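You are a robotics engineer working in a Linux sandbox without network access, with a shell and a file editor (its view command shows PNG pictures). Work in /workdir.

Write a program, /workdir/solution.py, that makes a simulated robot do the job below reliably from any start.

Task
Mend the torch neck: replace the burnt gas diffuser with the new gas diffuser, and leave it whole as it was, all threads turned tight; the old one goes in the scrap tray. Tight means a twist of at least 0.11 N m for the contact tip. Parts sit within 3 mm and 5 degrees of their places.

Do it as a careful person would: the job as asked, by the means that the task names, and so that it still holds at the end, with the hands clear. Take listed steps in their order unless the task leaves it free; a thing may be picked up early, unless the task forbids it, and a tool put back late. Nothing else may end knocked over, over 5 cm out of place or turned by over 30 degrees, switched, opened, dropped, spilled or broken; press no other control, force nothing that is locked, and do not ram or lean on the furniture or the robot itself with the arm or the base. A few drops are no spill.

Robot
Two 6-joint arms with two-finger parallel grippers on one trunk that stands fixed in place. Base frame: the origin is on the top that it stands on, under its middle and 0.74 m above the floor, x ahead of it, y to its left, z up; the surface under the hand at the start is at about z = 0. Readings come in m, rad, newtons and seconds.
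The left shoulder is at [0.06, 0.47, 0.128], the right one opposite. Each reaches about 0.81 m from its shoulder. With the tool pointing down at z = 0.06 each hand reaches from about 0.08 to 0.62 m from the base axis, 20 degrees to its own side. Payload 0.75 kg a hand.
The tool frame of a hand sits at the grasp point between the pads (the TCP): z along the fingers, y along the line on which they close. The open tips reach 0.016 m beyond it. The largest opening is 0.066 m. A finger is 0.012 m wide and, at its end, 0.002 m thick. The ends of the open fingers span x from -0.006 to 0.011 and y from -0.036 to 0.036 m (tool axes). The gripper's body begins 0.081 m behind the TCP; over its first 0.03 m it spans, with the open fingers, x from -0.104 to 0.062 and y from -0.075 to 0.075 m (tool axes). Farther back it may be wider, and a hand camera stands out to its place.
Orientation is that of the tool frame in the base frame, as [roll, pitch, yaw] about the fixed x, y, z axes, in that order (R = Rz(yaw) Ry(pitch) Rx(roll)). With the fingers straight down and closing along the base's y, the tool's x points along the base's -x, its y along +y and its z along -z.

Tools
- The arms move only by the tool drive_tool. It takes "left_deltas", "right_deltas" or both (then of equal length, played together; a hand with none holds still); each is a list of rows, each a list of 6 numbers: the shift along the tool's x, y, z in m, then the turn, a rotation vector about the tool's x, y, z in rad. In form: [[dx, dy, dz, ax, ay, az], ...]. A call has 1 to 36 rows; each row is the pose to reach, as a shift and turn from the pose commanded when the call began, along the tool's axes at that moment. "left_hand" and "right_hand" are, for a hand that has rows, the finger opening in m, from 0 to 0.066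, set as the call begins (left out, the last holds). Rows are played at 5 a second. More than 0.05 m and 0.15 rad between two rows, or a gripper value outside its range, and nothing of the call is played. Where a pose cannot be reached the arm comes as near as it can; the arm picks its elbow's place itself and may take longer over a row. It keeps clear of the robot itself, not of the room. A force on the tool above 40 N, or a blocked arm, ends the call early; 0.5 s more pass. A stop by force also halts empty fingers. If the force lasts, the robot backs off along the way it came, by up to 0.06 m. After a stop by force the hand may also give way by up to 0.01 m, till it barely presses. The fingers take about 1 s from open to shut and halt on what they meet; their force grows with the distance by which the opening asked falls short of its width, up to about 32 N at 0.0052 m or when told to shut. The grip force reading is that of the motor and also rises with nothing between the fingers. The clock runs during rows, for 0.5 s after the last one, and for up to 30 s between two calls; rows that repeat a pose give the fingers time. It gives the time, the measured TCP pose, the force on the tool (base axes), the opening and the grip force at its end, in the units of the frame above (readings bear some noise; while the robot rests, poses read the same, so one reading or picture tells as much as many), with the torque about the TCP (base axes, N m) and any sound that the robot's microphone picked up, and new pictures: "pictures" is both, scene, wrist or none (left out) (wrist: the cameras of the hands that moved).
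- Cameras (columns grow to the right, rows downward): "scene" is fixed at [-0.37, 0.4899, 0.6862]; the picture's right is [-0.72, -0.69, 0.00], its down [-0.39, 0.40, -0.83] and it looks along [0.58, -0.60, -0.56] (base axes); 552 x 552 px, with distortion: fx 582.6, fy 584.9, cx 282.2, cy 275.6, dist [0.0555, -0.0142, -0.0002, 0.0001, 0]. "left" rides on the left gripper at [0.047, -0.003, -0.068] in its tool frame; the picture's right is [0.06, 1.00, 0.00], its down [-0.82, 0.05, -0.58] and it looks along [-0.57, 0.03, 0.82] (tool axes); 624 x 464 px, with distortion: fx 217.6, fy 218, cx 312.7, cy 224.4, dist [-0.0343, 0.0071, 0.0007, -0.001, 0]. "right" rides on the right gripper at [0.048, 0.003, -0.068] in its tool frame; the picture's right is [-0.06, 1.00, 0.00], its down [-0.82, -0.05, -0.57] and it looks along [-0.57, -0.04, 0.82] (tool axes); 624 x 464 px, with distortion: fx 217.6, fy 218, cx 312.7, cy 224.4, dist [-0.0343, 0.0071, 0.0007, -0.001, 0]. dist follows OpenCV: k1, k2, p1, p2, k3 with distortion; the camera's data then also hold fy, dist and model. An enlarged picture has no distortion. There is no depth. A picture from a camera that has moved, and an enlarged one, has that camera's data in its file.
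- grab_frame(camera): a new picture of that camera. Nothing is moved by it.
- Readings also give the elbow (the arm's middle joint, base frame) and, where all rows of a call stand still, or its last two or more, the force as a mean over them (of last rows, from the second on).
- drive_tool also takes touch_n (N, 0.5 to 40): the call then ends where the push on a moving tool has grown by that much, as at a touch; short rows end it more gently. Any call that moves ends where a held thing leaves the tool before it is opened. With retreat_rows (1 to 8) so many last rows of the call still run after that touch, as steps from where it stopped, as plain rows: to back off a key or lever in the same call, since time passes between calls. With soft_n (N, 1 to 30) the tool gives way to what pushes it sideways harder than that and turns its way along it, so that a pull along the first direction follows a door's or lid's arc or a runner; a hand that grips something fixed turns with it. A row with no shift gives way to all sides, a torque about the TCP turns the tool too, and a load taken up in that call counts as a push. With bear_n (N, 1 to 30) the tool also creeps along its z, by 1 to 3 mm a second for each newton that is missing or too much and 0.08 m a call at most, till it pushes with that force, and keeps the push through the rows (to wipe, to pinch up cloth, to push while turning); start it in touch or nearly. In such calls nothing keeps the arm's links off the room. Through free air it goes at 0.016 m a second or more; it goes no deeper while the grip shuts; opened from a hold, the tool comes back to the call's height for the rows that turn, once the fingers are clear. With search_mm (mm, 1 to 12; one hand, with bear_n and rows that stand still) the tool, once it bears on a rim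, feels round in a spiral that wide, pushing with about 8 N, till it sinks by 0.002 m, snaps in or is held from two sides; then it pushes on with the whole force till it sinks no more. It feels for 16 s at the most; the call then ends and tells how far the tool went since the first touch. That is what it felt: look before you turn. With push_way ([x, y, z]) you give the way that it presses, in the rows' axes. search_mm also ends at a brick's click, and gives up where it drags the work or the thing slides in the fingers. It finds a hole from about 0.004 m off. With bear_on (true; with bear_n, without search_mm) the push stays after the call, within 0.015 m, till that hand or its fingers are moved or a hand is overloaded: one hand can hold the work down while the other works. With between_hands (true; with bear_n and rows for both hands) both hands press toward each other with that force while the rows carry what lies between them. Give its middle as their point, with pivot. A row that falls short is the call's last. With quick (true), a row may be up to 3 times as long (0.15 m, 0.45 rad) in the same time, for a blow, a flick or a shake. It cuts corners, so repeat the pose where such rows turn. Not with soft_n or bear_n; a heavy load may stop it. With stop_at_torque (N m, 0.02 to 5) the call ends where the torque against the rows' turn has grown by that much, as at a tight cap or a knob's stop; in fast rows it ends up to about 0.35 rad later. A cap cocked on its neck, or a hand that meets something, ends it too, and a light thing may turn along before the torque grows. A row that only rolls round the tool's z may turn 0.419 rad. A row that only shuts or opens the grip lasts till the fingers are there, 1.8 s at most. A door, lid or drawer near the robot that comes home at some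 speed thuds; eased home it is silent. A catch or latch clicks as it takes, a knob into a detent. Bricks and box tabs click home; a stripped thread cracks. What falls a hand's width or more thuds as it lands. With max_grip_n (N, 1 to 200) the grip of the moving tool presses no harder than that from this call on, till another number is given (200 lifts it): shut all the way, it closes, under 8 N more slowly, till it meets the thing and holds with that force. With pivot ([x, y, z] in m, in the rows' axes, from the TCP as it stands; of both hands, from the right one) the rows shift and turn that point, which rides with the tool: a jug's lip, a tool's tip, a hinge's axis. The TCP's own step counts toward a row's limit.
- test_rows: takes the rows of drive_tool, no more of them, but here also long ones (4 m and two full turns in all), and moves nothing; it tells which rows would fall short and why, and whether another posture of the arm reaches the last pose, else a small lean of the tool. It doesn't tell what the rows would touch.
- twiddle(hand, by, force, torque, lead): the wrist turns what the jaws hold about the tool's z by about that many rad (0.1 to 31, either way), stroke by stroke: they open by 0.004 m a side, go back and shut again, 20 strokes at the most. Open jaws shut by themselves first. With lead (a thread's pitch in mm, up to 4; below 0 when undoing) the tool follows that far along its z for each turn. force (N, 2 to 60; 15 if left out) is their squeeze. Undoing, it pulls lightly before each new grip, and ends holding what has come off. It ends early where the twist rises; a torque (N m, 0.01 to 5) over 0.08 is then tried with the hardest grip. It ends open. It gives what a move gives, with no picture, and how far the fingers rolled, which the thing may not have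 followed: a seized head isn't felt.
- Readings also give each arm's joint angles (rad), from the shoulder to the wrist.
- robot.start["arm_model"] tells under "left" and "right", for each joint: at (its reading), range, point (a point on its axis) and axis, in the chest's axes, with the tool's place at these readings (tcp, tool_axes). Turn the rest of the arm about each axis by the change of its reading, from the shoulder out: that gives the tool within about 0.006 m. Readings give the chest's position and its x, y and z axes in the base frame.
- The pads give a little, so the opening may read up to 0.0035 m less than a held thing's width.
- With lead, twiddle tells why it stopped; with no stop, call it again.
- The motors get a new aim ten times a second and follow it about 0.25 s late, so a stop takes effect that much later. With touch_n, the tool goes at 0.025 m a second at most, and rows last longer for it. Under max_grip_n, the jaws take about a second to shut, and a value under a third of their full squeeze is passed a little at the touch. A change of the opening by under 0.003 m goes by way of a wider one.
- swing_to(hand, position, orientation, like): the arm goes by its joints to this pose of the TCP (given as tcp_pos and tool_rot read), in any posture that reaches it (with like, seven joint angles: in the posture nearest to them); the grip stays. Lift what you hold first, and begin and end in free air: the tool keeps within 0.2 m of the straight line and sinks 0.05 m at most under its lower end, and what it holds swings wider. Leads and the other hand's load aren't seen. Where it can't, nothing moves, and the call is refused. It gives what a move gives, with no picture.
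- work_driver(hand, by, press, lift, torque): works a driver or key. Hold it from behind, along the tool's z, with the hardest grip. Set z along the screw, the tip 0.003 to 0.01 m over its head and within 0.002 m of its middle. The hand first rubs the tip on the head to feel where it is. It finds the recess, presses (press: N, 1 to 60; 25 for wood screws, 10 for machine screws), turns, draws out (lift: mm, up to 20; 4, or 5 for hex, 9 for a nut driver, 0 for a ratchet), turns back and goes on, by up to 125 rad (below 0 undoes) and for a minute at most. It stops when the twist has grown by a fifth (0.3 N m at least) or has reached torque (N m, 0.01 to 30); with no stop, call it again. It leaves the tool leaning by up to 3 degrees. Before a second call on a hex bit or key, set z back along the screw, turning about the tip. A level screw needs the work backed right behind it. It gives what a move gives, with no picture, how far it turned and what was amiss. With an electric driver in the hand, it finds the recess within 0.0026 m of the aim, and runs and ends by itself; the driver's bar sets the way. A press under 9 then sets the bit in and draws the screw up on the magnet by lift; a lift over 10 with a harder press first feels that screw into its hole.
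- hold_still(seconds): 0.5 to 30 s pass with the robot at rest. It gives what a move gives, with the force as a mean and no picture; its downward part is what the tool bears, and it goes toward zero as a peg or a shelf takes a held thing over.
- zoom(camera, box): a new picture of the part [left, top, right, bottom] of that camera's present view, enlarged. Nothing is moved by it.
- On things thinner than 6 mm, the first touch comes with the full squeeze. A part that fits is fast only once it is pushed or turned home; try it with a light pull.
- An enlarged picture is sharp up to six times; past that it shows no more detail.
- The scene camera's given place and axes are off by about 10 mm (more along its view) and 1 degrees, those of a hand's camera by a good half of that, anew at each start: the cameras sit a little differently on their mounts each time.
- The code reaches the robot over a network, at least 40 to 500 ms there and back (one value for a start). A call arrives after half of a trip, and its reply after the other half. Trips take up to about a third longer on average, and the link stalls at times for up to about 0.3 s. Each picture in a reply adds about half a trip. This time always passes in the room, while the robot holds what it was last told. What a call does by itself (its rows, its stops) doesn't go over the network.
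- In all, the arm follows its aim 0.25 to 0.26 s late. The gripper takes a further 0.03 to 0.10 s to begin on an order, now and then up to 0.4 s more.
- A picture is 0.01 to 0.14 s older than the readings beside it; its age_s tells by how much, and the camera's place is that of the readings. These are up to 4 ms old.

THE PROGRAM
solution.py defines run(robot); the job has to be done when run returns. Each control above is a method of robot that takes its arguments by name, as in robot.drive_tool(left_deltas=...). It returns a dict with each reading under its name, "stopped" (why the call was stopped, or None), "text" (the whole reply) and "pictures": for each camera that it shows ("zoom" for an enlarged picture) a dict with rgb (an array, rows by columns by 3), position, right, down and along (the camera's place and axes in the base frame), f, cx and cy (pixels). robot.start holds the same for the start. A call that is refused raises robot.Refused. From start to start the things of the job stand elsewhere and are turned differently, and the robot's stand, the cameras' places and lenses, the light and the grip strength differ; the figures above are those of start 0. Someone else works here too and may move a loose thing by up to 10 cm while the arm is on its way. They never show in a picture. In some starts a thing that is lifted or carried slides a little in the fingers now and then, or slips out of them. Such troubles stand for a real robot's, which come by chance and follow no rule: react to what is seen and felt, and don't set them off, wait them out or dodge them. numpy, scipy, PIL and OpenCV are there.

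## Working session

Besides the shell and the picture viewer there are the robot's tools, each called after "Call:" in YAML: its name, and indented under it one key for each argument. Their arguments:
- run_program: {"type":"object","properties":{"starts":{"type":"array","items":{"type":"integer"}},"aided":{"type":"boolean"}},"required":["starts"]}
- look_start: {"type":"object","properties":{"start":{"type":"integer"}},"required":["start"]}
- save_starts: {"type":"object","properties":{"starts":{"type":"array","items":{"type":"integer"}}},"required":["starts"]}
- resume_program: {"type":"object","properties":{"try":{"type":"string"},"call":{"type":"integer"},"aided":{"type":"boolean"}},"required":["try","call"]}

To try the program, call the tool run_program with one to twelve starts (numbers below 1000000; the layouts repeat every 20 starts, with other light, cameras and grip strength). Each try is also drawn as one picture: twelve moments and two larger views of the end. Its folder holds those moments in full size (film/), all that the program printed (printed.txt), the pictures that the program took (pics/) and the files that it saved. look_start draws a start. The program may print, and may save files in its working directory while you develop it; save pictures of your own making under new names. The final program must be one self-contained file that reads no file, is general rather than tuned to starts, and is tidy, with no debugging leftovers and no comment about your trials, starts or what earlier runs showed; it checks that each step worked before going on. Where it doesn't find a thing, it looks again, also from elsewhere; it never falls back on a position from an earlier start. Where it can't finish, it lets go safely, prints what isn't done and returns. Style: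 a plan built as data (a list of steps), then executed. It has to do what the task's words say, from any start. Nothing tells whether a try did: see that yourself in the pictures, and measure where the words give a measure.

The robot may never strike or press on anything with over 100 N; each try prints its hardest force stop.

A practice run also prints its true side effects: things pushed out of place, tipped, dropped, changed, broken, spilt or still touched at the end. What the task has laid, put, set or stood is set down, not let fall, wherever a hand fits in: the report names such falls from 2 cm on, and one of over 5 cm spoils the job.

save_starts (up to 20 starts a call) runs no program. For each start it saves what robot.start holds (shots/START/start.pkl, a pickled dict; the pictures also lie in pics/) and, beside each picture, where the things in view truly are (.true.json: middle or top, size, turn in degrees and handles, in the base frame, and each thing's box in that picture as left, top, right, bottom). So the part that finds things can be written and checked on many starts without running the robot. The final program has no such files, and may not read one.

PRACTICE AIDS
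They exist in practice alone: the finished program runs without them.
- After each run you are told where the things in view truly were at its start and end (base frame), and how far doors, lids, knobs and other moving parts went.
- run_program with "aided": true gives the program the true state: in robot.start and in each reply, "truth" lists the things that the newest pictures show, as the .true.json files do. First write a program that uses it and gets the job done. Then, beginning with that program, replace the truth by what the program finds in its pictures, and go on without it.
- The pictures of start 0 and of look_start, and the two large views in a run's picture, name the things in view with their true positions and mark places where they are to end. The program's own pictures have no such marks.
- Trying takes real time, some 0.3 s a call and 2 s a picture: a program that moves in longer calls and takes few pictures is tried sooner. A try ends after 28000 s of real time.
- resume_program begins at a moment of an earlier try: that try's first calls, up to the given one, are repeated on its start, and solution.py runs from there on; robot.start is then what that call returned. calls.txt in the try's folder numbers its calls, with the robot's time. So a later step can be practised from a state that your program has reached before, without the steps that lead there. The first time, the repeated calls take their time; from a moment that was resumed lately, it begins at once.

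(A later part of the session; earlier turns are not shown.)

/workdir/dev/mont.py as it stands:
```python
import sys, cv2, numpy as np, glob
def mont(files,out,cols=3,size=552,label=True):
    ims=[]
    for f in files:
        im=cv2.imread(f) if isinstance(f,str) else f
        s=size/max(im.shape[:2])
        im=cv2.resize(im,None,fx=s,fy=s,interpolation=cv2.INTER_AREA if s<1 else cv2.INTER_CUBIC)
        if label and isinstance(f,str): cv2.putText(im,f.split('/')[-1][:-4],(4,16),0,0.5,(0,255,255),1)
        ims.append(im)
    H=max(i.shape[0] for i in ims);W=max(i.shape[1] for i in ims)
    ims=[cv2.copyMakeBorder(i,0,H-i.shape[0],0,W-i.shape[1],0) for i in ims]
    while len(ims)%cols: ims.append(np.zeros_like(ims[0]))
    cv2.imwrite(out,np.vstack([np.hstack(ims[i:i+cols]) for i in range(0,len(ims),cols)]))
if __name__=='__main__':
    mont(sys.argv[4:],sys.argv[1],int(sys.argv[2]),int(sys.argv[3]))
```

```bash
cd /workdir && cat src/j_plan.py src/g_world.py
```

```text
# ---------------------------------------------------------------- the job

class Job(Skills):
    """The steps of the job. Each goes on from the state that things are in, so it can be tried again."""
    EASY = 0.33     # a grasp with a lower mark is used only where there is no other

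    def free_arms(self):
        return [arm for arm in self.arms if arm.held is None]

    def view_torch(self, part):
        """Brings a hand to where its camera shows the part's seat, and gives that arm."""
        self.rest(*self.arms)
        seat = self.world.seat(part)
        (_, tool, _), arm = max(((self.best_grasp(arm, part, pose=seat), arm) for arm in self.free_arms() or self.arms),
                                key=lambda option: option[0][0])
        if arm.held is None:
            arm.fingers(0.05)
        self.travel(arm, above(tool, part.rise))
        return arm

    def find(self, part):
        """Makes sure that it is known where a part is."""
        if self.holder(part):
            self.check_hold(self.holder(part))
        elif part.pose is None:
            if not (part.near_torch and self.eyes.seek_on_torch(self.view_torch(part), part)):
                self.search(part)

    def take(self, part, target=None):
        """Gives the arm that holds the part; it is picked up by the arm that gets it to the target best."""
        self.find(part)
        if not self.holder(part):
            self.rest(*self.arms)
            mark, arm = max(((self.best_grasp(arm, part, target)[0], arm) for arm in self.free_arms()), key=lambda o: o[0])
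            if target is not None and mark < 0.12:
                return self.take(part)
            self.pick(arm, part, target)
        return self.holder(part)

    def fetch(self, part, target):
        """Gives an arm that holds the part so that it gets to the target, if need be by way of the table."""
        arm = self.take(part, target)
        if self.best_pose(arm, target)[0] <= 0:
            self.set_down(arm, self.free_place(part, self.free_arms() + [arm]))
            arm = self.take(part, target)
        return arm

    def is_home(self, part):
        return part.mounted and part.pose[2, 3] < part.seat + 0.0018

    def is_scrapped(self, part):
        return part.pose is not None and self.world.in_tray(part.pose[:3, 3])

    # ---- steps

    def stand_aside(self, part):
        self.find(part)
        if part.mounted or self.holder(part):
            arm = self.take(part)
            self.set_down(arm, self.free_place(part, [arm]))

    def share_work(self, tip, new):
        """One arm is to work the tip and keep it, while the other changes the diffuser."""
        self.rest(*self.arms)
        self.tip_arm = max(self.arms[::-1], key=lambda arm: round(self.stroke_range(arm, tip.pose)[0], 2))
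        self.bring_near(new, self.EASY)

    def bring_near(self, part, least):
        """Lets the tip's arm hand a part over by way of the table if the other arm cannot get at it."""
        self.find(part)
        helper, seat = self.other(self.tip_arm), self.world.seat(part)
        if self.tip_arm.held is part or (part.pose is not None and self.best_grasp(helper, part, seat)[0] < least):
            if self.tip_arm.held not in (None, part):
                self.start_thread(self.tip_arm)
            if self.tip_arm.held is None:
                self.pick(self.tip_arm, part)
            self.set_down(self.tip_arm, self.free_place(part, self.arms))

    def take_tip_out(self, tip):
        self.find(tip)
        if tip.mounted:
            self.unscrew()

    def take_off(self, part):
        """Takes a part off the torch, straight to the scrap tray if the free arm reaches that."""
        self.find(part)
        if part.mounted or self.holder(part):
            tray = self.tray_floor() if 'tray' in self.world.places else None
            arm = self.take(part, tray)
            if tray is not None and self.best_pose(arm, tray)[0] > 0.1:
                self.put_in_tray(arm)
            else:
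                self.set_down(arm, self.free_place(part, self.arms))

    def change_in(self, part, tip):
        self.bring_near(part, 0.05)
        self.take_tip_out(tip)
        self.mount(part)

    def mount(self, part):
        self.find(part)
        if not self.is_home(part):
            self.put_on(self.fetch(part, self.world.seat(part)), part.seat)
        if not self.is_home(part):
            raise Trouble(f'the {part.name} is not home')

    def screw_in(self, tip):
        """A tip that has been dropped is first stood in its hole, so that it can be gripped from above."""
        self.find(tip)
        if not tip.mounted and (self.tip_arm.held is not tip or lies(self.tip_arm.in_hand)):
            self.put_on(self.fetch(tip, self.world.seat(tip)), THREAD_START)
        if tip.mounted and not self.threaded:
            self.unscrew()
        if not tip.mounted:
            self.start_thread(self.tip_arm)
        self.tighten()
        if not self.is_home(tip):
            self.unscrew()
            raise Trouble('the tip binds before it is home')

    def scrap(self, part):
        self.find(part)
        if not self.is_scrapped(part):
            if 'tray' not in self.world.places:
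                self.search_tray()
            self.put_in_tray(self.fetch(part, self.tray_floor()))

    def clear_hands(self):
        self.rest(*self.arms)

    def attempt(self, action, tries):
        """Tries something until it works, so many times at the most; tells whether it has."""
        for self.world.setbacks in range(tries):
            try:
                if self.world.setbacks:
                    self.back_off()
                action()
                return True
            except (Trouble, self.robot.Refused, ArithmeticError, ValueError) as trouble:
                print('  trouble:', trouble)
        return False

    def let_go(self):
        """Sets down what the hands hold and takes them out of the way, as far as that can be done."""
        if self.world.torch is not None:
            self.attempt(self.back_off, 1)
            for arm in self.arms:
                self.attempt(lambda: arm.held and self.set_down(arm, self.free_place(arm.held, [arm])), 3)
                self.attempt(lambda: self.rest(arm), 3)


PLAN = [
    ('look the table over', Job.survey),
    ('take the shroud off and stand it aside', Job.stand_aside, 'shroud'),
    ('get the new diffuser within reach', Job.share_work, 'tip', 'new diffuser'),
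    ('unscrew the contact tip', Job.take_tip_out, 'tip'),
    ('take the burnt diffuser off', Job.take_off, 'burnt diffuser'),
    ('put the new diffuser on', Job.change_in, 'new diffuser', 'tip'),
    ('screw the contact tip in tight', Job.screw_in, 'tip'),
    ('put the shroud on', Job.mount, 'shroud'),
    ('see the burnt diffuser into the scrap tray', Job.scrap, 'burnt diffuser'),
    ('take the hands clear', Job.clear_hands),
]


def run(robot):
    job = Job(robot)
    for index, (words, step, *names) in enumerate(PLAN):
        print(words)
        if not job.attempt(lambda: step(job, *map(job.world.parts.get, names)), 6):
            job.let_go()
            print('Not done:', '; '.join(entry[0] for entry in PLAN[index:]))
            return
    print('Done: the torch neck is whole with its new diffuser, and the burnt one is in the scrap tray.')


# ---------------------------------------------------------------- what stands where, and room to move

ENTRY = 0.174       # height of a part's foot where the tight fit on the torch begins


class Part:
    """A part of the torch neck. Lengths are in m, heights on the part count from its foot."""

    def __init__(self, name, shape, colour, radius, length, grip, seat, mouth, mounted=True):
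        self.name, self.shape, self.colour, self.radius, self.length = name, shape, colour, radius, length
        self.grip = grip        # height at which it is gripped
        self.seat = seat        # height of its foot when it is on the torch
        self.mouth = mouth      # height of its foot when it is just free of the torch
        self.mounted = self.near_torch = self.handled = mounted
        self.fallen = False     # whether it was picked up lying on its side
        self.pose = None        # None while it is in a hand or lost

    @property
    def has_flats(self):
        return self.name == 'tip'

    @property
    def opening(self):
        return 2 * self.radius + 0.018

    @property
    def rise(self):
        """How far a hand goes straight up to be clear, with the part or of it."""
        return max(self.mouth - self.seat + 0.02, 0.045)

    def lying(self, place):
        """Poses in which it lies on its side with its middle over a place."""
        on_side = spin(Y, np.pi / 2) @ spin(Z, np.pi / 6) @ shift(-Z * self.length / 2)
        return list(shift(place + Z * self.radius) @ spin(Z, np.arange(8) * np.pi / 4) @ on_side)


def lies(pose):
    """Whether a part is on its side, or is held crosswise."""
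    return abs(pose[2, 2]) < 0.5


def hand_balls(width):
    """Balls (middle in the tool frame, radius) that cover the hand and the room it needs."""
    balls = []
    for back, count in ((0.002, 2), (0.01, 2), (0.022, 2), (0.038, 2), (0.056, 3), (0.076, 3)):
        thick, half = min(0.001 + 0.25 * back, 0.013), 0.005 + 0.28 * back
        for x in 0.004 - 0.06 * back + np.linspace(-1, 1, count) * (half - 0.8 * thick):
            balls += [(x, side * (width / 2 + thick), FINGER_END - back, thick + 0.002 + 0.06 * back) for side in (1, -1)]
    balls += [(x, y, -0.092, 0.028) for x in (-0.008, 0.008) for y in np.linspace(-0.063, 0.063, 5)]
    balls += [(0, 0, z, 0.045) for z in (-0.13, -0.17, -0.21)]
    balls += [(0.055, 0, -0.082, 0.022), (-0.05, 0, -0.13, 0.03), (-0.088, 0.01, -0.124, 0.038), (-0.088, -0.01, -0.124, 0.038)]
    return np.array(balls)


def arm_balls(arm, q, width, load=True):
    """Middles and radii of the balls that cover an arm in postures q."""
    upper, fore, tool = arm.links(q)
    hand = hand_balls(width)
    if load and arm.held:
        part = arm.held
        spine = apply(arm.in_hand, np.outer(np.linspace(0.2, 0.8, 4) * part.length, Z))
        hand = np.vstack([hand, np.c_[spine, np.full(4, part.radius + 0.003)]])
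    limb = np.c_[np.outer(np.linspace(0, 0.26, 6), Z), np.full(6, 0.055)]
    crook = np.array([[0, 0, arm.chain.upper[2], 0.03]])
    middles = [balls[:, :3] @ np.swapaxes(pose[..., :3, :3], -1, -2) + pose[..., None, :3, 3]
               for pose, balls in ((tool, hand), (fore, limb), (upper, crook))]
    return np.concatenate(middles, -2), np.r_[hand[:, 3], limb[:, 3], crook[:, 3]]


def bench_solid(points):
    """The table, and the walls that may stand right beside the arms' bases and behind the work."""
    return np.min([points[..., 2], 0.575 - np.abs(points[..., 1]), 0.56 - points[..., 0]], axis=0)


def leaflet_solid(points):
    x, y, z = np.moveaxis(points, -1, 0)
    return np.max([np.abs(x) - 0.21, 0.485 * z - 0.874 * (y + 0.096), 0.17 * z + 0.985 * (y - 0.096), z - 0.265], axis=0) - 0.006


def tray_solid(points):
    outer = box(shift(Z * 0.015), [0.067, 0.052, 0.015])(points)
    return np.maximum(outer, -box(shift(Z * 0.1), [0.052, 0.037, 0.097])(points))


class World:
    TRUNK = union([drum(np.eye(4), 0.052, 0.045), rod([0, 0, 0.05], [-0.01, 0, 0.07], 0.04),
                   rod([0, 0, 0.05], [-0.16, 0, 0.6], 0.03)])
    TORCH = union([box(shift([0, 0.055, 0.004]), [0.04, 0.06, 0.009]), rod([0, 0, 0.1], [0, 0.08, 0.02], 0.014),
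                   box(shift([0, 0.05, 0.047]) @ spin(X, np.pi / 4), [0.025, 0.024, 0.024]),
                   rod([0, 0, 0.1], [0, 0, 0.12], 0.0135), rod([0, 0, 0.13], [0, 0, 0.165], 0.0105)])
    FURNITURE = {'tray': (TRAY, tray_solid), 'leaflet': (LEAFLET, leaflet_solid),
                 'block': (BLOCK, box(shift(Z * 0.01), [0.048, 0.028, 0.01]))}

    def __init__(self, arms):
        self.arms, self.torch, self.places, self.strays = arms, None, {}, []
        self.random, self.setbacks = np.random.default_rng(0), 0
        self.parts = {part.name: part for part in (
            Part('shroud', shroud_shape(), 'brown', 0.0134, 0.078, 0.038, 0.132, 0.208),
            Part('tip', tip_shape(), 'brown', 0.007, 0.042, 0.018, 0.166, 0.174),
            Part('burnt diffuser', diffuser_shape(SOOT, RED), 'soot', 0.01, 0.024, 0.014, 0.15, 0.174),
            Part('new diffuser', diffuser_shape(GREY, GREY), 'white', 0.01, 0.024, 0.014, 0.15, 0.174, mounted=False))}

    def whim(self, *shape):
        """Random shares that grow with each setback, so that a new try differs from the last."""
        return self.random.uniform(0, min(0.2 * self.setbacks, 0.6), shape)

    def seat(self, part):
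        return self.torch @ shift(Z * part.seat)

    def in_tray(self, point):
        return 'tray' in self.places and (np.abs(apply(inverse(self.places['tray']), point)[:2]) < [0.06, 0.045]).all()

    def ground(self, point):
        """The point of the table or of the tray's floor that lies under a point."""
        return np.r_[point[:2], 0.004 * self.in_tray(point)]

    def torch_shape(self, without=None):
        shape = stand_shape() + neck_shape()
        for part in self.parts.values():
            if part.mounted and part is not without:
                own = part.shape.at(inverse(self.torch) @ part.pose)
                if part.name == 'shroud':
                    return shape + own
                shape += own if part.name == 'tip' else own.blank()     # a diffuser has play, so it is no landmark
        return shape + stud_shape()

    def things(self, without=None):
        """The solids on the table. After setbacks a hand may come closer to the tray and the block."""
        solids = [World.TRUNK, placed(self.torch, World.TORCH), *self.strays]
        solids += [placed(pose, self.FURNITURE[name][1], 0.003 * max(self.setbacks - 1, 0) * (name != 'leaflet'))
                   for name, pose in self.places.items()]
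        return solids + [drum(part.pose, part.radius, part.length) for part in self.parts.values()
                         if part.pose is not None and part is not without]

    def look_alikes(self, part):
        """Solids on which there may be something that looks like this part."""
        solids = self.things(part)[2:] + [rod(apply(self.torch, 0.12 * Z), apply(self.torch, 0.19 * Z), 0.018)]
        return solids + [placed(pose, leaflet_solid, -0.02) for name, pose in self.places.items() if name == 'leaflet']

    def obstacles(self, arm, without=None):
        """Everything that this arm has to keep clear of."""
        solids = self.things(without) + [bench_solid]
        for other in self.arms:
            if other is not arm:
                upper, fore, tool = other.links(other.q)
                wrist, palm = apply(tool, -0.2 * Z), apply(tool, -0.1 * Z)
                solids += [rod(upper[:3, 3] * [1, 1, 0], upper[:3, 3], 0.115), rod(fore[:3, 3], wrist, 0.05),
                           rod(palm, apply(tool, -0.13 * Z), 0.115), rod(palm, apply(tool, 0.02 * Z), 0.05)]
        return union(solids + [rod(arm.chain.shoulder * [1, 1, -1], arm.chain.shoulder * [1, 1, 0], 0.115)])

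    def room(self, arm, q, width, without=None):
        """The least gap between the arm in postures q and anything else."""
        middles, radii = arm_balls(arm, q, width)
        return (self.obstacles(arm, without)(middles) - radii).min(-1)

    def detours(self, arm, goal):
        """Random ways to the goal by one or two postures in between, most of them drawn in and lifted."""
        for _ in range(300):
            share = np.sort(self.random.uniform(-0.2, 1.2, (self.random.integers(1, 3), 1)), 0).clip(0, 1)
            vias = arm.chain.tool(arm.q + share * (goal - arm.q))
            inward = unit((arm.chain.shoulder - vias[:, :3, 3]) * [1, 1, 0])
            vias[:, :3, 3] += self.random.uniform(0.2, 1) * (inward * self.random.uniform(-0.1, 0.25, share.shape)
                                                             + Z * self.random.uniform(0, 0.3, share.shape)
                                                             + self.random.normal(0, 0.04, (len(share), 3)))
            yield arm.chain.solve(vias)

    def route(self, arm, goal, without=None):
        """Postures that lead from the present one to the goal, well clear of everything."""
        ends, weights = np.array([arm.q, goal]), np.array([0.45, 0.45, 0.35, 0.12, 0.2, 0.08])
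        end_room = self.room(arm, ends, arm.width, without)

        def postures(vias):
            corners = np.vstack([arm.q, np.clip(vias, arm.chain.LOW + 0.1, arm.chain.HIGH - 0.1), goal])
            return np.vstack([np.linspace(a, b, int(norm((b - a) * weights) / 0.015) + 2)[1:]
                              for a, b in zip(corners, corners[1:])])

        def cramp(path):
            wanted = np.minimum((end_room + 0.2 * norm((path[:, None] - ends) * weights, axis=-1)).min(1), 0.025)
            return norm(np.maximum(wanted - self.room(arm, path, arm.width, without), 0), 6)

        best = (np.inf, None)
        for path in sorted(map(postures, [np.zeros((0, 6)), *self.detours(arm, goal)]), key=len):
            best = min(best, (cramp(path), path), key=lambda entry: entry[0])
            if best[0] < 0.002:
                return path
        vias = best[1][(len(best[1]) * np.array([0.1, 0.3, 0.5, 0.7, 0.9])).astype(int)]
        least = cramp(postures(vias))
        for _ in range(800):
            other = vias + self.random.normal(0, 0.015, 6) / weights * (self.random.random((5, 1)) < 0.3)
            least, vias = min((least, vias), (cramp(postures(other)), other), key=lambda entry: entry[0])
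            if least < 0.002:
                break
        print('   ROUTE cramp', best[0], least) #dbg
        if least > 0.012:
            raise Trouble(f'no clear way for the {arm.side} arm')
        return postures(vias)


TILTS = np.radians([-90, -60, -45, -30, -15, 0, 15, 25, 35, 45, 52, 60, 75, 90])
HEADINGS = np.radians(np.arange(0, 360, 15))
PAD = np.array([0.004, 0, 0.011])   # the point between the finger ends through which a part's axis runs


def hold(part, tilt):
    """The pose of a part in the tool frame when it is gripped with the tool tilted from its axis."""
    return shift(PAD) @ spin(Y, np.pi + tilt) @ shift(-Z * part.grip)


def stances(world, arm, part, pose, in_hand):
    """For each way of holding a part (rows) and each turn of it about its axis (columns): the tool's
    pose when the part is at `pose`, and a mark for it that is below zero where it will not do."""
    tools = pose @ spin(Z, HEADINGS) @ inverse(in_hand)[:, None]
    q = arm.joints_for(shift(np.outer(np.linspace(0, part.rise, 3), Z))[:, None, None] @ tools)
    ease = arm.chain.ease(q).min(0)
    marks = np.minimum(ease / 0.25, 1)
    usable = ease > 0
    middles, radii = arm_balls(arm, q[:, usable], part.opening, load=False)
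    gaps = world.obstacles(arm, part)(middles) - radii
    room = (gaps / np.interp(radii, [0.004, 0.025], [0.004, 0.025])).min((0, 2))
    marks[usable] = np.minimum(marks[usable], room) * (1 - 0.06 * np.abs(q[0][usable][:, [3, 5]]).sum(1))
    return tools, marks * (1 - world.whim(*marks.shape))
```

```bash
cd /workdir && sed -n 1,70p runs/058_start13/dbg.txt | cut -c1-170; cat dev/o2.py; ls runs/058_start13/ov | head -40
```

```text
== 0 look the table over (call 0, cpu 0)
  [6] fingers l sup 0.89/183 x 1.7 -5.0 7.5 0.2 0.1 0.1
  [11] fingers r sup 0.62/175 x -3.5 2.5 -3.8 -0.2 -0.0 0.4
  [19] fingers r sup 0.77/179 x -4.4 2.1 -2.3 -0.1 0.6 -0.0
  [20] torch  sup 0.39/270 x 2.7 4.9 -0.1 -1.2 1.2 0.3
  [20] torch  sup 0.83/301 x -1.7 -6.5 -6.1 1.8 -1.1 -0.0
  [20] torch  sup 0.36/303 x -5.8 5.9 -5.6 -3.3 -1.1 -4.0
  [20] torch  sup 0.75/302 x -1.5 0.0 -3.0 -0.8 2.0 -4.7
  [20] torch  sup 0.00/5 x 0.0 0.0 0.0 0.0 0.0 0.0
  [20] torch  sup 0.00/0 x 0.0 0.0 0.0 0.0 0.0 0.0
   panel red [ 0.087  0.222 -0.016] [0.34 0.18 1.07 1.08]
   panel white [ 0.364  0.014 -1.474] [1.05 0.73 0.89 1.06]
   panel wood [ 0.318 -0.191 -0.149] [0.1  0.34 0.15 0.5 ]
  [21] sight new diffuser l sup 0.82/105 x -1.3 9.2 -1.8 0.1 -0.1 0.0
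== 1 take the shroud off and stand it aside (call 25, cpu 4)
  [30] fix l sup 0.95/234 x 0.8 0.5 -0.4 -0.3 -0.2 0.3
  [32] fix l sup 0.86/146 x -0.5 0.2 0.2 0.1 0.6 -0.1
   heard pop
  [36] grip l sup 0.45/139 x 0.5 -0.9 -31.1 -0.3 0.1 -0.0
  [36] grip l sup 0.87/134 x 0.1 -0.9 -35.7 -0.3 -0.7 -0.0
   STOP left stopped in row 9 (left hand): the held thing left the tool; the commanded pose is now the 
  trouble: the shroud has slipped out of the fingers
  [46] fix l sup 0.18/241 x -0.6 -2.5 -1.1 0.2 0.1 -0.2
  [48] fix l sup 0.17/309 x 1.4 -3.6 3.9 0.2 -0.7 -0.2
  [50] fix l sup 0.19/238 x 2.8 5.7 6.1 -0.0 -1.1 -0.0
  [54] fix l sup 0.00/0 x 0.0 0.0 0.0 0.0 0.0 0.0
  [61] fix r sup 0.00/0 x 0.0 0.0 0.0 0.0 0.0 0.0
  [68] fix l sup 0.49/498 x 0.7 1.9 0.0 0.2 0.4 0.1
  [70] sight shroud l sup 0.18/168 x -7.2 -6.2 2.3 -0.9 2.0 0.0
  [76] fix r sup 0.40/578 x 0.1 -0.0 -0.6 -0.1 0.1 0.3
  [83] fix l sup 0.00/0 x 0.0 0.0 0.0 0.0 0.0 0.0
  [85] sight shroud l sup 0.29/76 x -12.7 21.6 -4.6 -0.3 -0.0 9.3
  [91] fix r sup 0.00/0 x 0.0 0.0 0.0 0.0 0.0 0.0
  [98] fix l sup 0.84/242 x 2.4 2.2 2.5 0.4 0.4 -0.0
  [100] sight shroud l sup 0.24/60 x -1.2 5.8 5.0 -0.0 0.2 2.4
  [106] fix r sup 0.78/257 x 0.6 0.9 -1.9 -0.3 -0.0 0.3
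  [108] sight shroud r sup 0.19/46 x -5.7 2.5 2.5 -0.2 -0.1 -35.9
  [114] fix l sup 0.00/0 x 0.0 0.0 0.0 0.0 0.0 0.0
  [121] fix r sup 0.00/0 x 0.0 0.0 0.0 0.0 0.0 0.0
  trouble: the shroud is not to be found
  [129] fix l sup 0.21/282 x -12.8 -3.8 -5.2 -1.1 0.1 1.1
  [131] fix l sup 0.30/284 x 1.7 -2.6 0.6 -1.2 -0.6 1.2
  [133] fix l sup 0.17/334 x -16.9 10.0 -1.0 0.3 -1.9 -0.4
  [136] fix l sup 0.00/0 x 0.0 0.0 0.0 0.0 0.0 0.0
  [143] fix r sup 0.00/0 x 0.0 0.0 0.0 0.0 0.0 0.0
  [150] fix l sup 0.00/0 x 0.0 0.0 0.0 0.0 0.0 0.0
  [157] fix r sup 0.00/0 x 0.0 0.0 0.0 0.0 0.0 0.0
  [164] fix l sup 0.50/493 x 0.1 -1.0 -0.7 -0.1 -0.2 -0.0
  [166] sight shroud l sup 0.22/105 x 6.9 3.6 -0.7 0.2 0.2 4.0
  [167] sight shroud l sup 0.18/142 x -19.9 7.4 -12.0 -0.5 0.7 -19.2
  [173] fix r sup 0.42/580 x -0.2 -0.7 0.0 0.2 -0.0 0.0
  [180] fix l sup 0.00/0 x 0.0 0.0 0.0 0.0 0.0 0.0
  [182] sight shroud l sup 0.43/74 x -11.9 21.0 -3.9 -0.5 -0.0 8.0
  [188] fix r sup 0.00/0 x 0.0 0.0 0.0 0.0 0.0 0.0
  [195] fix l sup 0.86/241 x -0.4 -0.2 -0.2 0.0 -0.1 0.1
  [197] sight shroud l sup 0.23/74 x -12.7 -10.1 4.6 0.5 -0.4 3.6
  [203] fix r sup 0.78/261 x 0.1 0.2 -0.4 0.0 0.0 -0.0
  [205] sight shroud r sup 0.34/52 x -5.8 -1.4 0.6 0.0 0.0 1.8
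  trouble: the shroud is not to be found
   STOP right out of reach
  [216] fix l sup 0.20/284 x -12.9 -4.3 -3.8 -1.0 0.5 1.1
  [218] fix l sup 0.31/288 x 1.8 -4.2 0.9 -1.6 -0.2 1.6
  [220] fix l sup 0.17/364 x -15.3 9.8 0.5 0.1 -3.4 -0.1
  [223] fix l sup 0.00/0 x 0.0 0.0 0.0 0.0 0.0 0.0
  [230] fix r sup 0.00/0 x 0.0 0.0 0.0 0.0 0.0 0.0
  [237] fix l sup 0.00/0 x 0.0 0.0 0.0 0.0 0.0 0.0
  [244] fix r sup 0.00/0 x 0.0 0.0 0.0 0.0 0.0 0.0
  [251] fix l sup 0.51/497 x -0.9 -0.3 -0.5 -0.0 0.0 0.1
  [253] sight shroud l sup 0.18/83 x 1.2 12.4 -8.3 -0.1 -0.0 12.4
  [259] fix r sup 0.42/580 x -0.6 -1.1 0.4 0.2 -0.1 0.1
import sys,glob,cv2
sys.path.insert(0,'/workdir/dev')
from mont import mont
cols,size=int(sys.argv[1]),int(sys.argv[2]); ims=[]
for a in sys.argv[3:]:
    run,call=a.split(':'); fs=sorted(glob.glob(f'/workdir/runs/{run}/ov/{int(call):03d}_*.jpg'),key=lambda f:int(f.split('_')[-1][:-4]))
    ims.append(cv2.imread(fs[-1]))
mont(ims,'/workdir/dev/a.png',cols,size)
006_1.jpg
011_2.jpg
019_3.jpg
020_4.jpg
020_5.jpg
020_6.jpg
020_7.jpg
020_8.jpg
020_9.jpg
021_10.jpg
030_11.jpg
032_12.jpg
036_13.jpg
036_14.jpg
046_15.jpg
048_16.jpg
050_17.jpg
054_18.jpg
061_19.jpg
068_20.jpg
070_21.jpg
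076_22.jpg
083_23.jpg
085_24.jpg
091_25.jpg
098_26.jpg
100_27.jpg
106_28.jpg
108_29.jpg
114_30.jpg
121_31.jpg
129_32.jpg
131_33.jpg
133_34.jpg
136_35.jpg
143_36.jpg
150_37.jpg
157_38.jpg
164_39.jpg
166_40.jpg
```

```bash
cd /workdir && cat src/h_eyes.py
```

```text
# ---------------------------------------------------------------- looking

class Eyes:
    """Keeps the world and the arms' poses up to date from the hand cameras."""
    NEAR, FAR, ASTRAY = (0.002, 0.01), (0.006, 0.03), (0.015, 0.05)    # how far off (m, rad) an arm may be

    def __init__(self, robot, world):
        self.robot, self.world = robot, world
        self.lenses = {arm: View(robot.start['pictures'][arm.side]) for arm in world.arms}
        self.overview = []

    def look(self, arm, at=None, radius=0.0):
        """A hand camera's whole view, or a view enlarged on a ball around a point."""
        if at is None:
            view = View(self.robot.grab_frame(camera=arm.side)['pictures'][arm.side])
        else:
            lens = self.lenses[arm]
            lens.pose = arm.pose @ arm.mount
            share = np.clip(lens.f[1] * radius / norm(at - lens.pose[:3, 3]) / lens.size[1], 1 / 12, 1 / 2)
            middle = np.clip(lens.pixels(at), share * lens.size, (1 - share) * lens.size)
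            corners = [int(round(v)) for v in np.r_[middle - share * lens.size, middle + share * lens.size]]
            view = View(self.robot.zoom(camera=arm.side, box=corners)['pictures']['zoom'])
        view.pose = arm.pose @ arm.mount @ inverse(arm.read @ arm.given_mount) @ view.pose
        view.screen = [placed(arm.pose, fingers_solid(arm.width))]
        return view

    def load(self, arm):
        return [placed(arm.pose @ arm.in_hand, arm.held.shape.solid)] if arm.held else []

    def calibrate(self, arm):
        """Finds where the camera sits on the hand, from the finger ends; the clearest finding is kept."""
        views, shapes = [], []
        for width in (0.012, 0.05):
            arm.fingers(width)
            view = self.look(arm, apply(arm.pose, [0.004, 0, FINGER_END]), 0.029)
            view.pose, view.screen = arm.given_mount @ inverse(arm.pose @ arm.mount) @ view.pose, []
            views.append(view)
            shapes.append(fingers_shape(arm.width))
        fit = Fit(views, shapes, np.eye(4), views[0].pose, [0.006] * 3 + [0.008] * 3)
        note('fingers', arm, fit) #dbg
        if fit.support > arm.mount_support:
            arm.mount, arm.mount_support = inverse(fit.pose) @ arm.given_mount, fit.support

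    def torch_fits(self, views):
        """The fits of the whole torch in those views from above that show it."""
        shroud = self.world.parts['shroud']
        whole = stand_shape() + neck_shape() + shroud.shape.at(shift(Z * shroud.seat))
        fit_in = lambda view, guess: Fit([view], whole, guess, above(guess, 0.1), [0.013, 0.013, 0.006, 0.03, 0.03, 0.06])
        plates = [(view, PLATE.find([view])) for view in views]
        fits = [fit_in(view, plate @ spin(Z, yaw) @ shift(-0.055 * Y))
                for view, plate in plates if plate is not None for yaw in (0, np.pi)]
        best = max(fits, key=lambda fit: fit.support ** 2 * fit.count, default=None)
        if best is None or best.support < 0.5:
            raise Trouble('the torch is not to be seen')
        fits += [fit_in(view, best.guess) for view, plate in plates
                 if plate is None and PLATE.shown(view, best.guess @ shift(0.055 * Y))]
        for fit in fits: note('torch', None, fit) #dbg
        return [fit for fit in fits if fit.support > 0.45 and norm(as_row(inverse(best.guess) @ fit.guess) * [1, 1, 1, 0, 0, 0.2]) < 0.08]

    def map_table(self, views):
        """Finds the torch and the things that stand about in views from above."""
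        world, fits = self.world, self.torch_fits(views)
        top = np.mean([apply(fit.pose, 0.17 * Z) for fit in fits], axis=0)
        across = np.mean([fit.pose[:3, 0] for fit in fits], axis=0)
        world.torch = on_table(top[0], top[1], np.arctan2(across[1], across[0]))
        for fit in fits:
            fit.views[0].pose = world.torch @ inverse(fit.pose) @ fit.views[0].pose
        for part in world.parts.values():
            if part.mounted:
                part.pose = world.seat(part)
        places = {name: panel.find(views) for name, (panel, _) in world.FURNITURE.items()}
        world.places = {name: pose for name, pose in places.items() if pose is not None}
        self.overview = views

    def fit_torch(self, arm, doubt, close=None):
        """Fits the torch to what a hand's camera shows, if wanted in a close view that is centred on some height."""
        world, views = self.world, []
        if doubt != self.NEAR:
            views.append(self.look(arm))
        views.append(self.look(arm, apply(world.torch, Z * (close or 0.165)), 0.03 if close else 0.055))
        fit = Fit(views, world.torch_shape(), world.torch, arm.pose, np.repeat(doubt, 3), self.load(arm))
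        note('fix', arm, fit) #dbg
        return fit

    def fix(self, arm, doubt, close=None):
        """Corrects the arm's pose by the torch."""
        fit = self.fit_torch(arm, doubt, close)
        if fit.support > 0.5:
            arm.correct(self.world.torch @ inverse(fit.pose))
        elif doubt != self.ASTRAY:
            self.fix(arm, self.FAR if doubt == self.NEAR else self.ASTRAY)
        else:
            raise Trouble(f'the {arm.side} camera does not show the torch clearly')

    def check_grip(self, arm):
        """Measures how the part sits in the fingers, in which it may have slid or swung."""
        part, pose = arm.held, arm.pose @ arm.in_hand
        view = self.look(arm, apply(pose, Z * part.length / 2), 0.55 * part.length + 0.014)
        pivot = arm.pose @ frame(np.c_[np.cross(Y, arm.in_hand[:3, 2]), Y, arm.in_hand[:3, 2]], PAD)
        pivot[:3, :3] = Rotation.from_matrix(pivot[:3, :3]).as_matrix()
        fits = []
        for scale, turning in ((1, 0.012), (2.5, 0.3 if part.has_flats else 0.012)):
            spread = [0.0015 * scale, 0.0004, (0.002 + 0.07 * part.length) * scale, 0.012, 0.07 * scale ** 1.5, turning]
            fits.append(Fit([view], part.shape, pose, pivot, spread))
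            note('grip', arm, fits[-1]) #dbg
            if fits[-1].support > 0.65:
                break
        fit = max(fits, key=lambda fit: fit.support)
        if fit.support > 0.45:
            arm.in_hand = inverse(arm.pose) @ fit.pose

    def on_torch(self, arm, part, guess):
        """Tells whether a part is on the torch, and if so notes how high it stands and how it is turned."""
        view = self.look(arm, apply(guess, Z * part.length / 2), 0.5 * part.length + 0.008)
        fit = Fit([view], part.shape, guess, guess, [0.0004, 0.0004, 0.002, 0.004, 0.004, 0.25 * part.has_flats],
                  [self.world.torch_shape(part).at(self.world.torch).solid])
        note('on torch ' + part.name, arm, fit) #dbg
        if fit.support > 0.45:
            part.pose, part.mounted = guess @ from_row(as_row(inverse(guess) @ fit.pose) * [0, 0, 1, 0, 0, 1]), True
        return fit.support > 0.45

    def measure(self, arm, part):
        if not self.on_torch(arm, part, part.pose):
            part.pose, part.mounted = None, False
            raise Trouble(f'the {part.name} is not to be seen on the torch')

    def seek_on_torch(self, arm, part):
        """Tells whether a lost part has dropped on the torch, down to its seat or on to a rim."""
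        options = []
        for height in (part.seat, ENTRY, None):
            part.pose, part.mounted = (above(self.world.torch, height), True) if height else (None, False)
            options.append((self.fit_torch(arm, self.FAR), height))
        fit, height = max(options, key=lambda option: option[0].support)
        if fit.support < 0.5:
            return False
        arm.correct(self.world.torch @ inverse(fit.pose))
        return any(self.on_torch(arm, part, above(self.world.torch, foot)) for foot in (height or part.seat, ENTRY))

    def spots(self, view, part):
        """Pixels where a view shows a spot of the part's colour and size on the table or in the tray."""
        _, _, stats, pixels = cv2.connectedComponentsWithStats(view.masks[part.colour].astype('u1'))
        places = view.on_level(pixels, part.radius)
        depth = (places - view.pose[:3, 3]) @ view.pose[:3, 2]
        share = stats[:, cv2.CC_STAT_AREA] * depth ** 2 / (view.f[0] ** 2 * 2 * part.radius * part.length)
        keep = within_work_area(places) & (share > 0.15) & (share < 4)
        keep[keep] = view.clear(places[keep], self.world.look_alikes(part))
        return pixels[keep][np.argsort(np.abs(np.log(share[keep])))][:4]

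    def sight(self, arm, part, guesses, doubt):
        """Looks closely for a part that stands or lies on the table; tells whether it is there, and notes its pose."""
        middles = [apply(guess, Z * part.length / 2) for guess in guesses]
        view = self.look(arm, middles[0], 0.5 * part.length + 0.008 + 2.5 * doubt[0])
        spreads = [np.repeat(doubt, 3) * [1, 1, 1, 1, 1, 8 * (part.has_flats or lies(guess))] for guess in guesses]
        fits = [Fit([view], part.shape, guess, shift(middle), spread, self.world.things(part)[1:2])
                for guess, middle, spread in zip(guesses, middles, spreads)]
        fit = max(fits, key=lambda fit: fit.support * (fit.count >= 45))
        note('sight ' + part.name, arm, fit) #dbg
        if fit.support < 0.55 or fit.count < 45:
            return False
        part.pose = fit.motion(fit.x * [1, 1, 0, 0, 0, 1]) @ fit.guess
        if norm((part.pose - view.pose)[:3, 3]) < 0.2:
            arm.correct(part.pose @ inverse(fit.pose))
        return True

    def spot(self, arm, part, view=None):
        """Looks for a part in all that a hand's camera shows; once it has been handled it may lie on its side."""
        view, ground = view or self.look(arm), self.world.ground
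        for pixel in self.spots(view, part):
            standing, lying = (ground(view.on_level(pixel, height)[0]) for height in (part.length / 2, part.radius))
            if self.sight(arm, part, [shift(standing)] + (part.lying(lying) if part.handled else []), self.FAR):
                return True
        return False

    def sight_tray(self, arm, anew):
        """Finds the tray in a hand camera's view, near its last place or anew; tells whether it is there."""
        view = self.look(arm)
        guess = TRAY.find([view]) if anew else self.world.places.get('tray')
        if guess is None:
            return False
        fit = Fit([view], tray_shape(), guess, guess, [0.012, 0.012, 0.005, 0.02, 0.02, 0.1], self.load(arm))
        note('tray', arm, fit) #dbg
        if fit.support > 0.55:
            self.world.places['tray'] = on_table(*fit.pose[:2, 3], np.arctan2(fit.pose[1, 0], fit.pose[0, 0]))
        return fit.support > 0.55

    def bare(self, views, places, radius):
        """Which places the views show as bare table, out to that radius."""
        disc = np.vstack([circle(16) * radius * k / 3 for k in range(4)])
        shares = []
        for view in views:
            pixels = view.pixels(places[:, None] + disc)
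            shares.append((view.sample(view.masks['table'], pixels) & view.shows(pixels)).mean(1))
        return np.max(shares, axis=0) > 0.96

    def still_bare(self, arm, place):
        """Tells whether nothing has come to stand on a place under the hand."""
        view = self.look(arm)
        disc = place[:3, 3] + np.vstack([circle(6 * k) * 0.006 * k for k in range(1, 6)])
        pixels = view.pixels(disc[view.clear(disc, self.load(arm))])
        pixels = pixels[view.shows(pixels)]
        foreign = np.any([view.sample(view.masks[colour], pixels) for colour in ('red', 'white', 'wood')], axis=0)
        print('   foreign', foreign.sum(), len(pixels)) #dbg
        return foreign.sum() < 4
```

View /workdir/runs/058_start13/film.png

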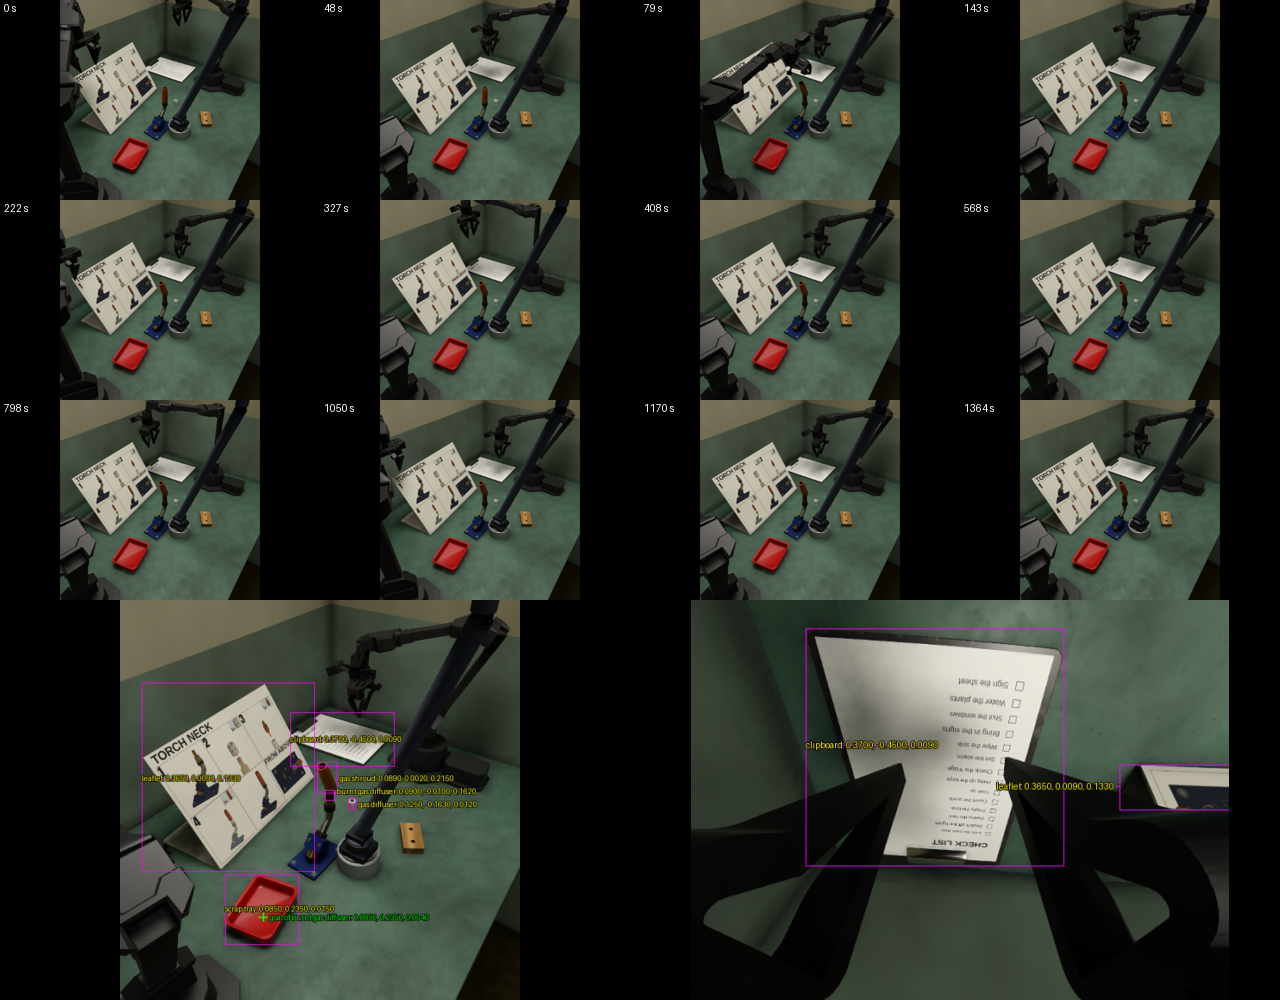

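```bash
cd /workdir && python dev/o2.py 3 420 058_start13:32 058_start13:36 058_start13:46 058_start13:48 058_start13:98 058_start13:106; cat dev/m.py; python dev/m.py 058_start13 left 31 40; sed -n 33,40p runs/058_start13/calls.txt | cut -c1-200
```

```text
import sys,glob
from core import *
run=glob.glob(f'/workdir/runs/{sys.argv[1]}*')[0]; h=sys.argv[2]; a,b=int(sys.argv[3]),int(sys.argv[4])
with open(run+'/log/all.pkl','rb') as f:
    n0=None
    while True:
        try: n,name,kw,r=pickle.load(f)
        except EOFError: break
        if a<=n<=b and h+'_deltas' in kw:
            print(n,len(kw[h+'_deltas']),'d',np.round(np.array(kw[h+'_deltas'][-1])*1e3,1),'p',np.array(r[h+'_tcp_pos'])*1e3,'F',r[h+'_wrist_force'],'Mz',r[h+'_moment'][2],'w',r[h+'_width'],r[h+'_finger_force'],r['stopped'] or '',r['text'][r['text'].find('heard'):][:80] if 'heard' in r['text'] else '')
31 10 d [61.  -4.  61.  -3.4  0.9 11.4] p [ 90.8  -2.9 188.7] F [0.8, -1.4, 6.1] Mz -0.22 w 0.0451 0.1  
33 3 d [10.7 -0.6  9.3  1.  10.7 -2.7] p [ 90.4  -1.2 174.6] F [0.9, -2.0, 6.0] Mz -0.21 w 0.0451 0.0  
34 1 d [0. 0. 0. 0. 0. 0.] p [ 91.5  -1.5 173.8] F [1.0, 0.6, 6.1] Mz -0.19 w 0.0255 33.7  
35 21 d [-77.2   5.3 -84.6 -24.3 -24.7   4.7] p [ 92.7  -3.6 264.9] F [0.2, -1.1, -9.0] Mz 0.1 w 0.0222 33.0  heard: pop
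37 27 d [  25.3  162.3  208.9 -181.    33.6 -190.3] p [123.1 -56.7 238.2] F [2.7, -15.4, 2.8] Mz 0.12 w 0.0 26.2 stopped in row 9 (left hand): the held thing left the tool; the commanded pose is now the measured one 
38 1 d [0. 0. 0. 0. 0. 0.] p [121.8 -55.7 236.1] F [3.8, -11.3, -0.8] Mz 0.06 w 0.0448 0.1  
39 4 d [-20.3   1.  -22.6  -6.2 -10.    2.3] p [120.6 -55.2 261.5] F [-0.3, 0.9, -8.1] Mz 0.08 w 0.0448 0.1  
40 36 d [  348.6    93.5  -245.   -488.6   541.8 -1121.1] p [314.3 333.5 217.7] F [10.5, -6.6, 3.3] Mz -0.01 w 0.0448 0.0  
33 67.8 s drive_tool
34 69.0 s drive_tool
35 73.7 s drive_tool
36 73.8 s zoom
37 76.6 s drive_tool
38 78.0 s drive_tool
39 79.4 s drive_tool
40 87.4 s drive_tool
```

View /workdir/dev/a.png

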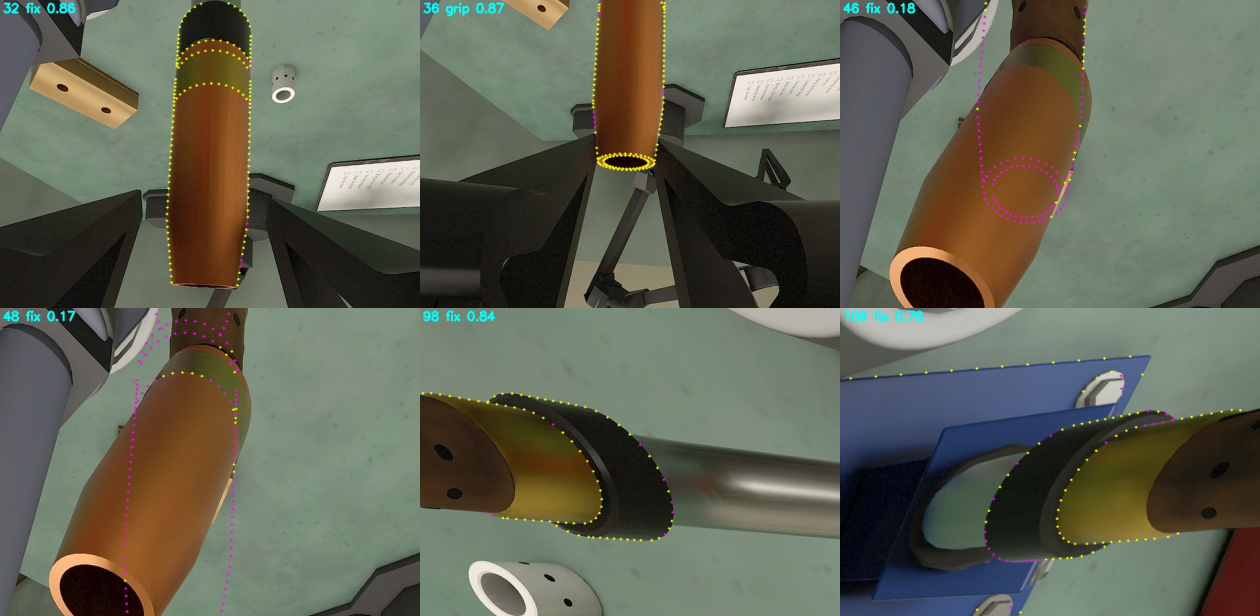

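```bash
cd /workdir && ls runs/058_start56 | head -30; grep -n -A3 "twists" runs/058_start56/dbg.txt | cut -c1-200; sed -n '/== 6/,/== 7/p' runs/058_start56/dbg.txt | grep -E "turn|on torch|twists|all" | cut -c1-150; for s in 49 50 51 52 53 57; do echo $s; grep -E "^   all" runs/058_start$s/dbg.txt; done
```

```text
calls.txt
dbg.txt
film
film.png
log
ov
p0.pkl
p1.pkl
p2.pkl
p3.pkl
p4.pkl
p5.pkl
p6.pkl
p7.pkl
p8.pkl
p9.pkl
pics
printed.txt
solution.py
92:   twists 0.18 9 33.0
93-   all [0.    0.066 0.102 0.115 0.15  0.17  0.173 0.175 0.183] friction 0.041
94-  [378] fix r sup 0.75/258 x 0.2 -1.0 -0.9 -0.2 0.3 -0.2
95-  [379] on torch tip r sup 0.84/103 x 0.3 -0.1 -0.2 0.0 -0.0 10.7
== 6 screw the contact tip in tight (call 240, cpu 19)
   turn 1.5707963267948966 0.08 None 0.0128
  [268] on torch tip r sup 0.80/117 x 0.0 -0.2 -0.3 0.0 0.0 -0.2
   turn 4.1887902047863905 0.08 None 0.0128
   turned 4.181046961232263 tip at 0.1695261869009375
   turn 4.1887902047863905 0.08 None 0.0128
   turned 4.179592821153297 tip at 0.16869468332894005
   turn 4.1887902047863905 0.08 None 0.0128
   turned 4.179872592618694 tip at 0.16786312409817805
   turn 4.1887902047863905 0.08 None 0.0128
   turned 4.182400801253982 tip at 0.16703106189628922
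   turn 4.1887902047863905 0.08 None 0.0128
   turned 4.178770817053657 tip at 0.16619972185681142
   turn 4.1887902047863905 0.08 stopped in row 27 (right hand): the torque grew by the amount asked; the commanded pose is now the measured one 0.0128
  [326] on torch tip r sup 0.84/117 x -0.1 0.1 -0.1 0.0 0.0 0.3
   turned 3.1113560421831727 tip at 0.16546638962717952
   twists 0.18 9 33.0
   all [0.    0.066 0.102 0.115 0.15  0.17  0.173 0.175 0.183] friction 0.041
  [379] on torch tip r sup 0.84/103 x 0.3 -0.1 -0.2 0.0 -0.0 10.7
   turned 0.39450926804572606 tip at 0.16516092362984552
== 7 put the shroud on (call 380, cpu 27)
49
   all [0.    0.03  0.049 0.095 0.08  0.151 0.148 0.208] friction 0.063
50
   all [0.    0.035 0.078 0.065 0.115 0.135 0.156 0.155 0.174 0.158 0.173 0.171 0.168 0.141] friction 0.043
   all [0.    0.166 0.194] friction 0.043
51
   all [0.    0.035 0.037 0.075 0.097 0.104 0.148 0.161 0.146 0.136 0.142 0.151 0.175 0.155] friction 0.045
   all [0.    0.096 0.146 0.141 0.156 0.173 0.161 0.168 0.154 0.151 0.042 0.14  0.165 0.052] friction 0.045
52
   all [ 0.     0.05   0.067  0.09   0.059  0.108  0.125  0.135  0.111  0.087  0.135  0.115  0.106 -0.002] friction 0.04
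   all [0.    0.086 0.085 0.147 0.147 0.128 0.127 0.126 0.106 0.097 0.056 0.127 0.139 0.092] friction 0.04
53
   all [0.    0.102 0.109 0.127 0.167 0.195] friction 0.028
57
   all [0.    0.063 0.06  0.092 0.108 0.145 0.146 0.168 0.163 0.183] friction 0.02
```

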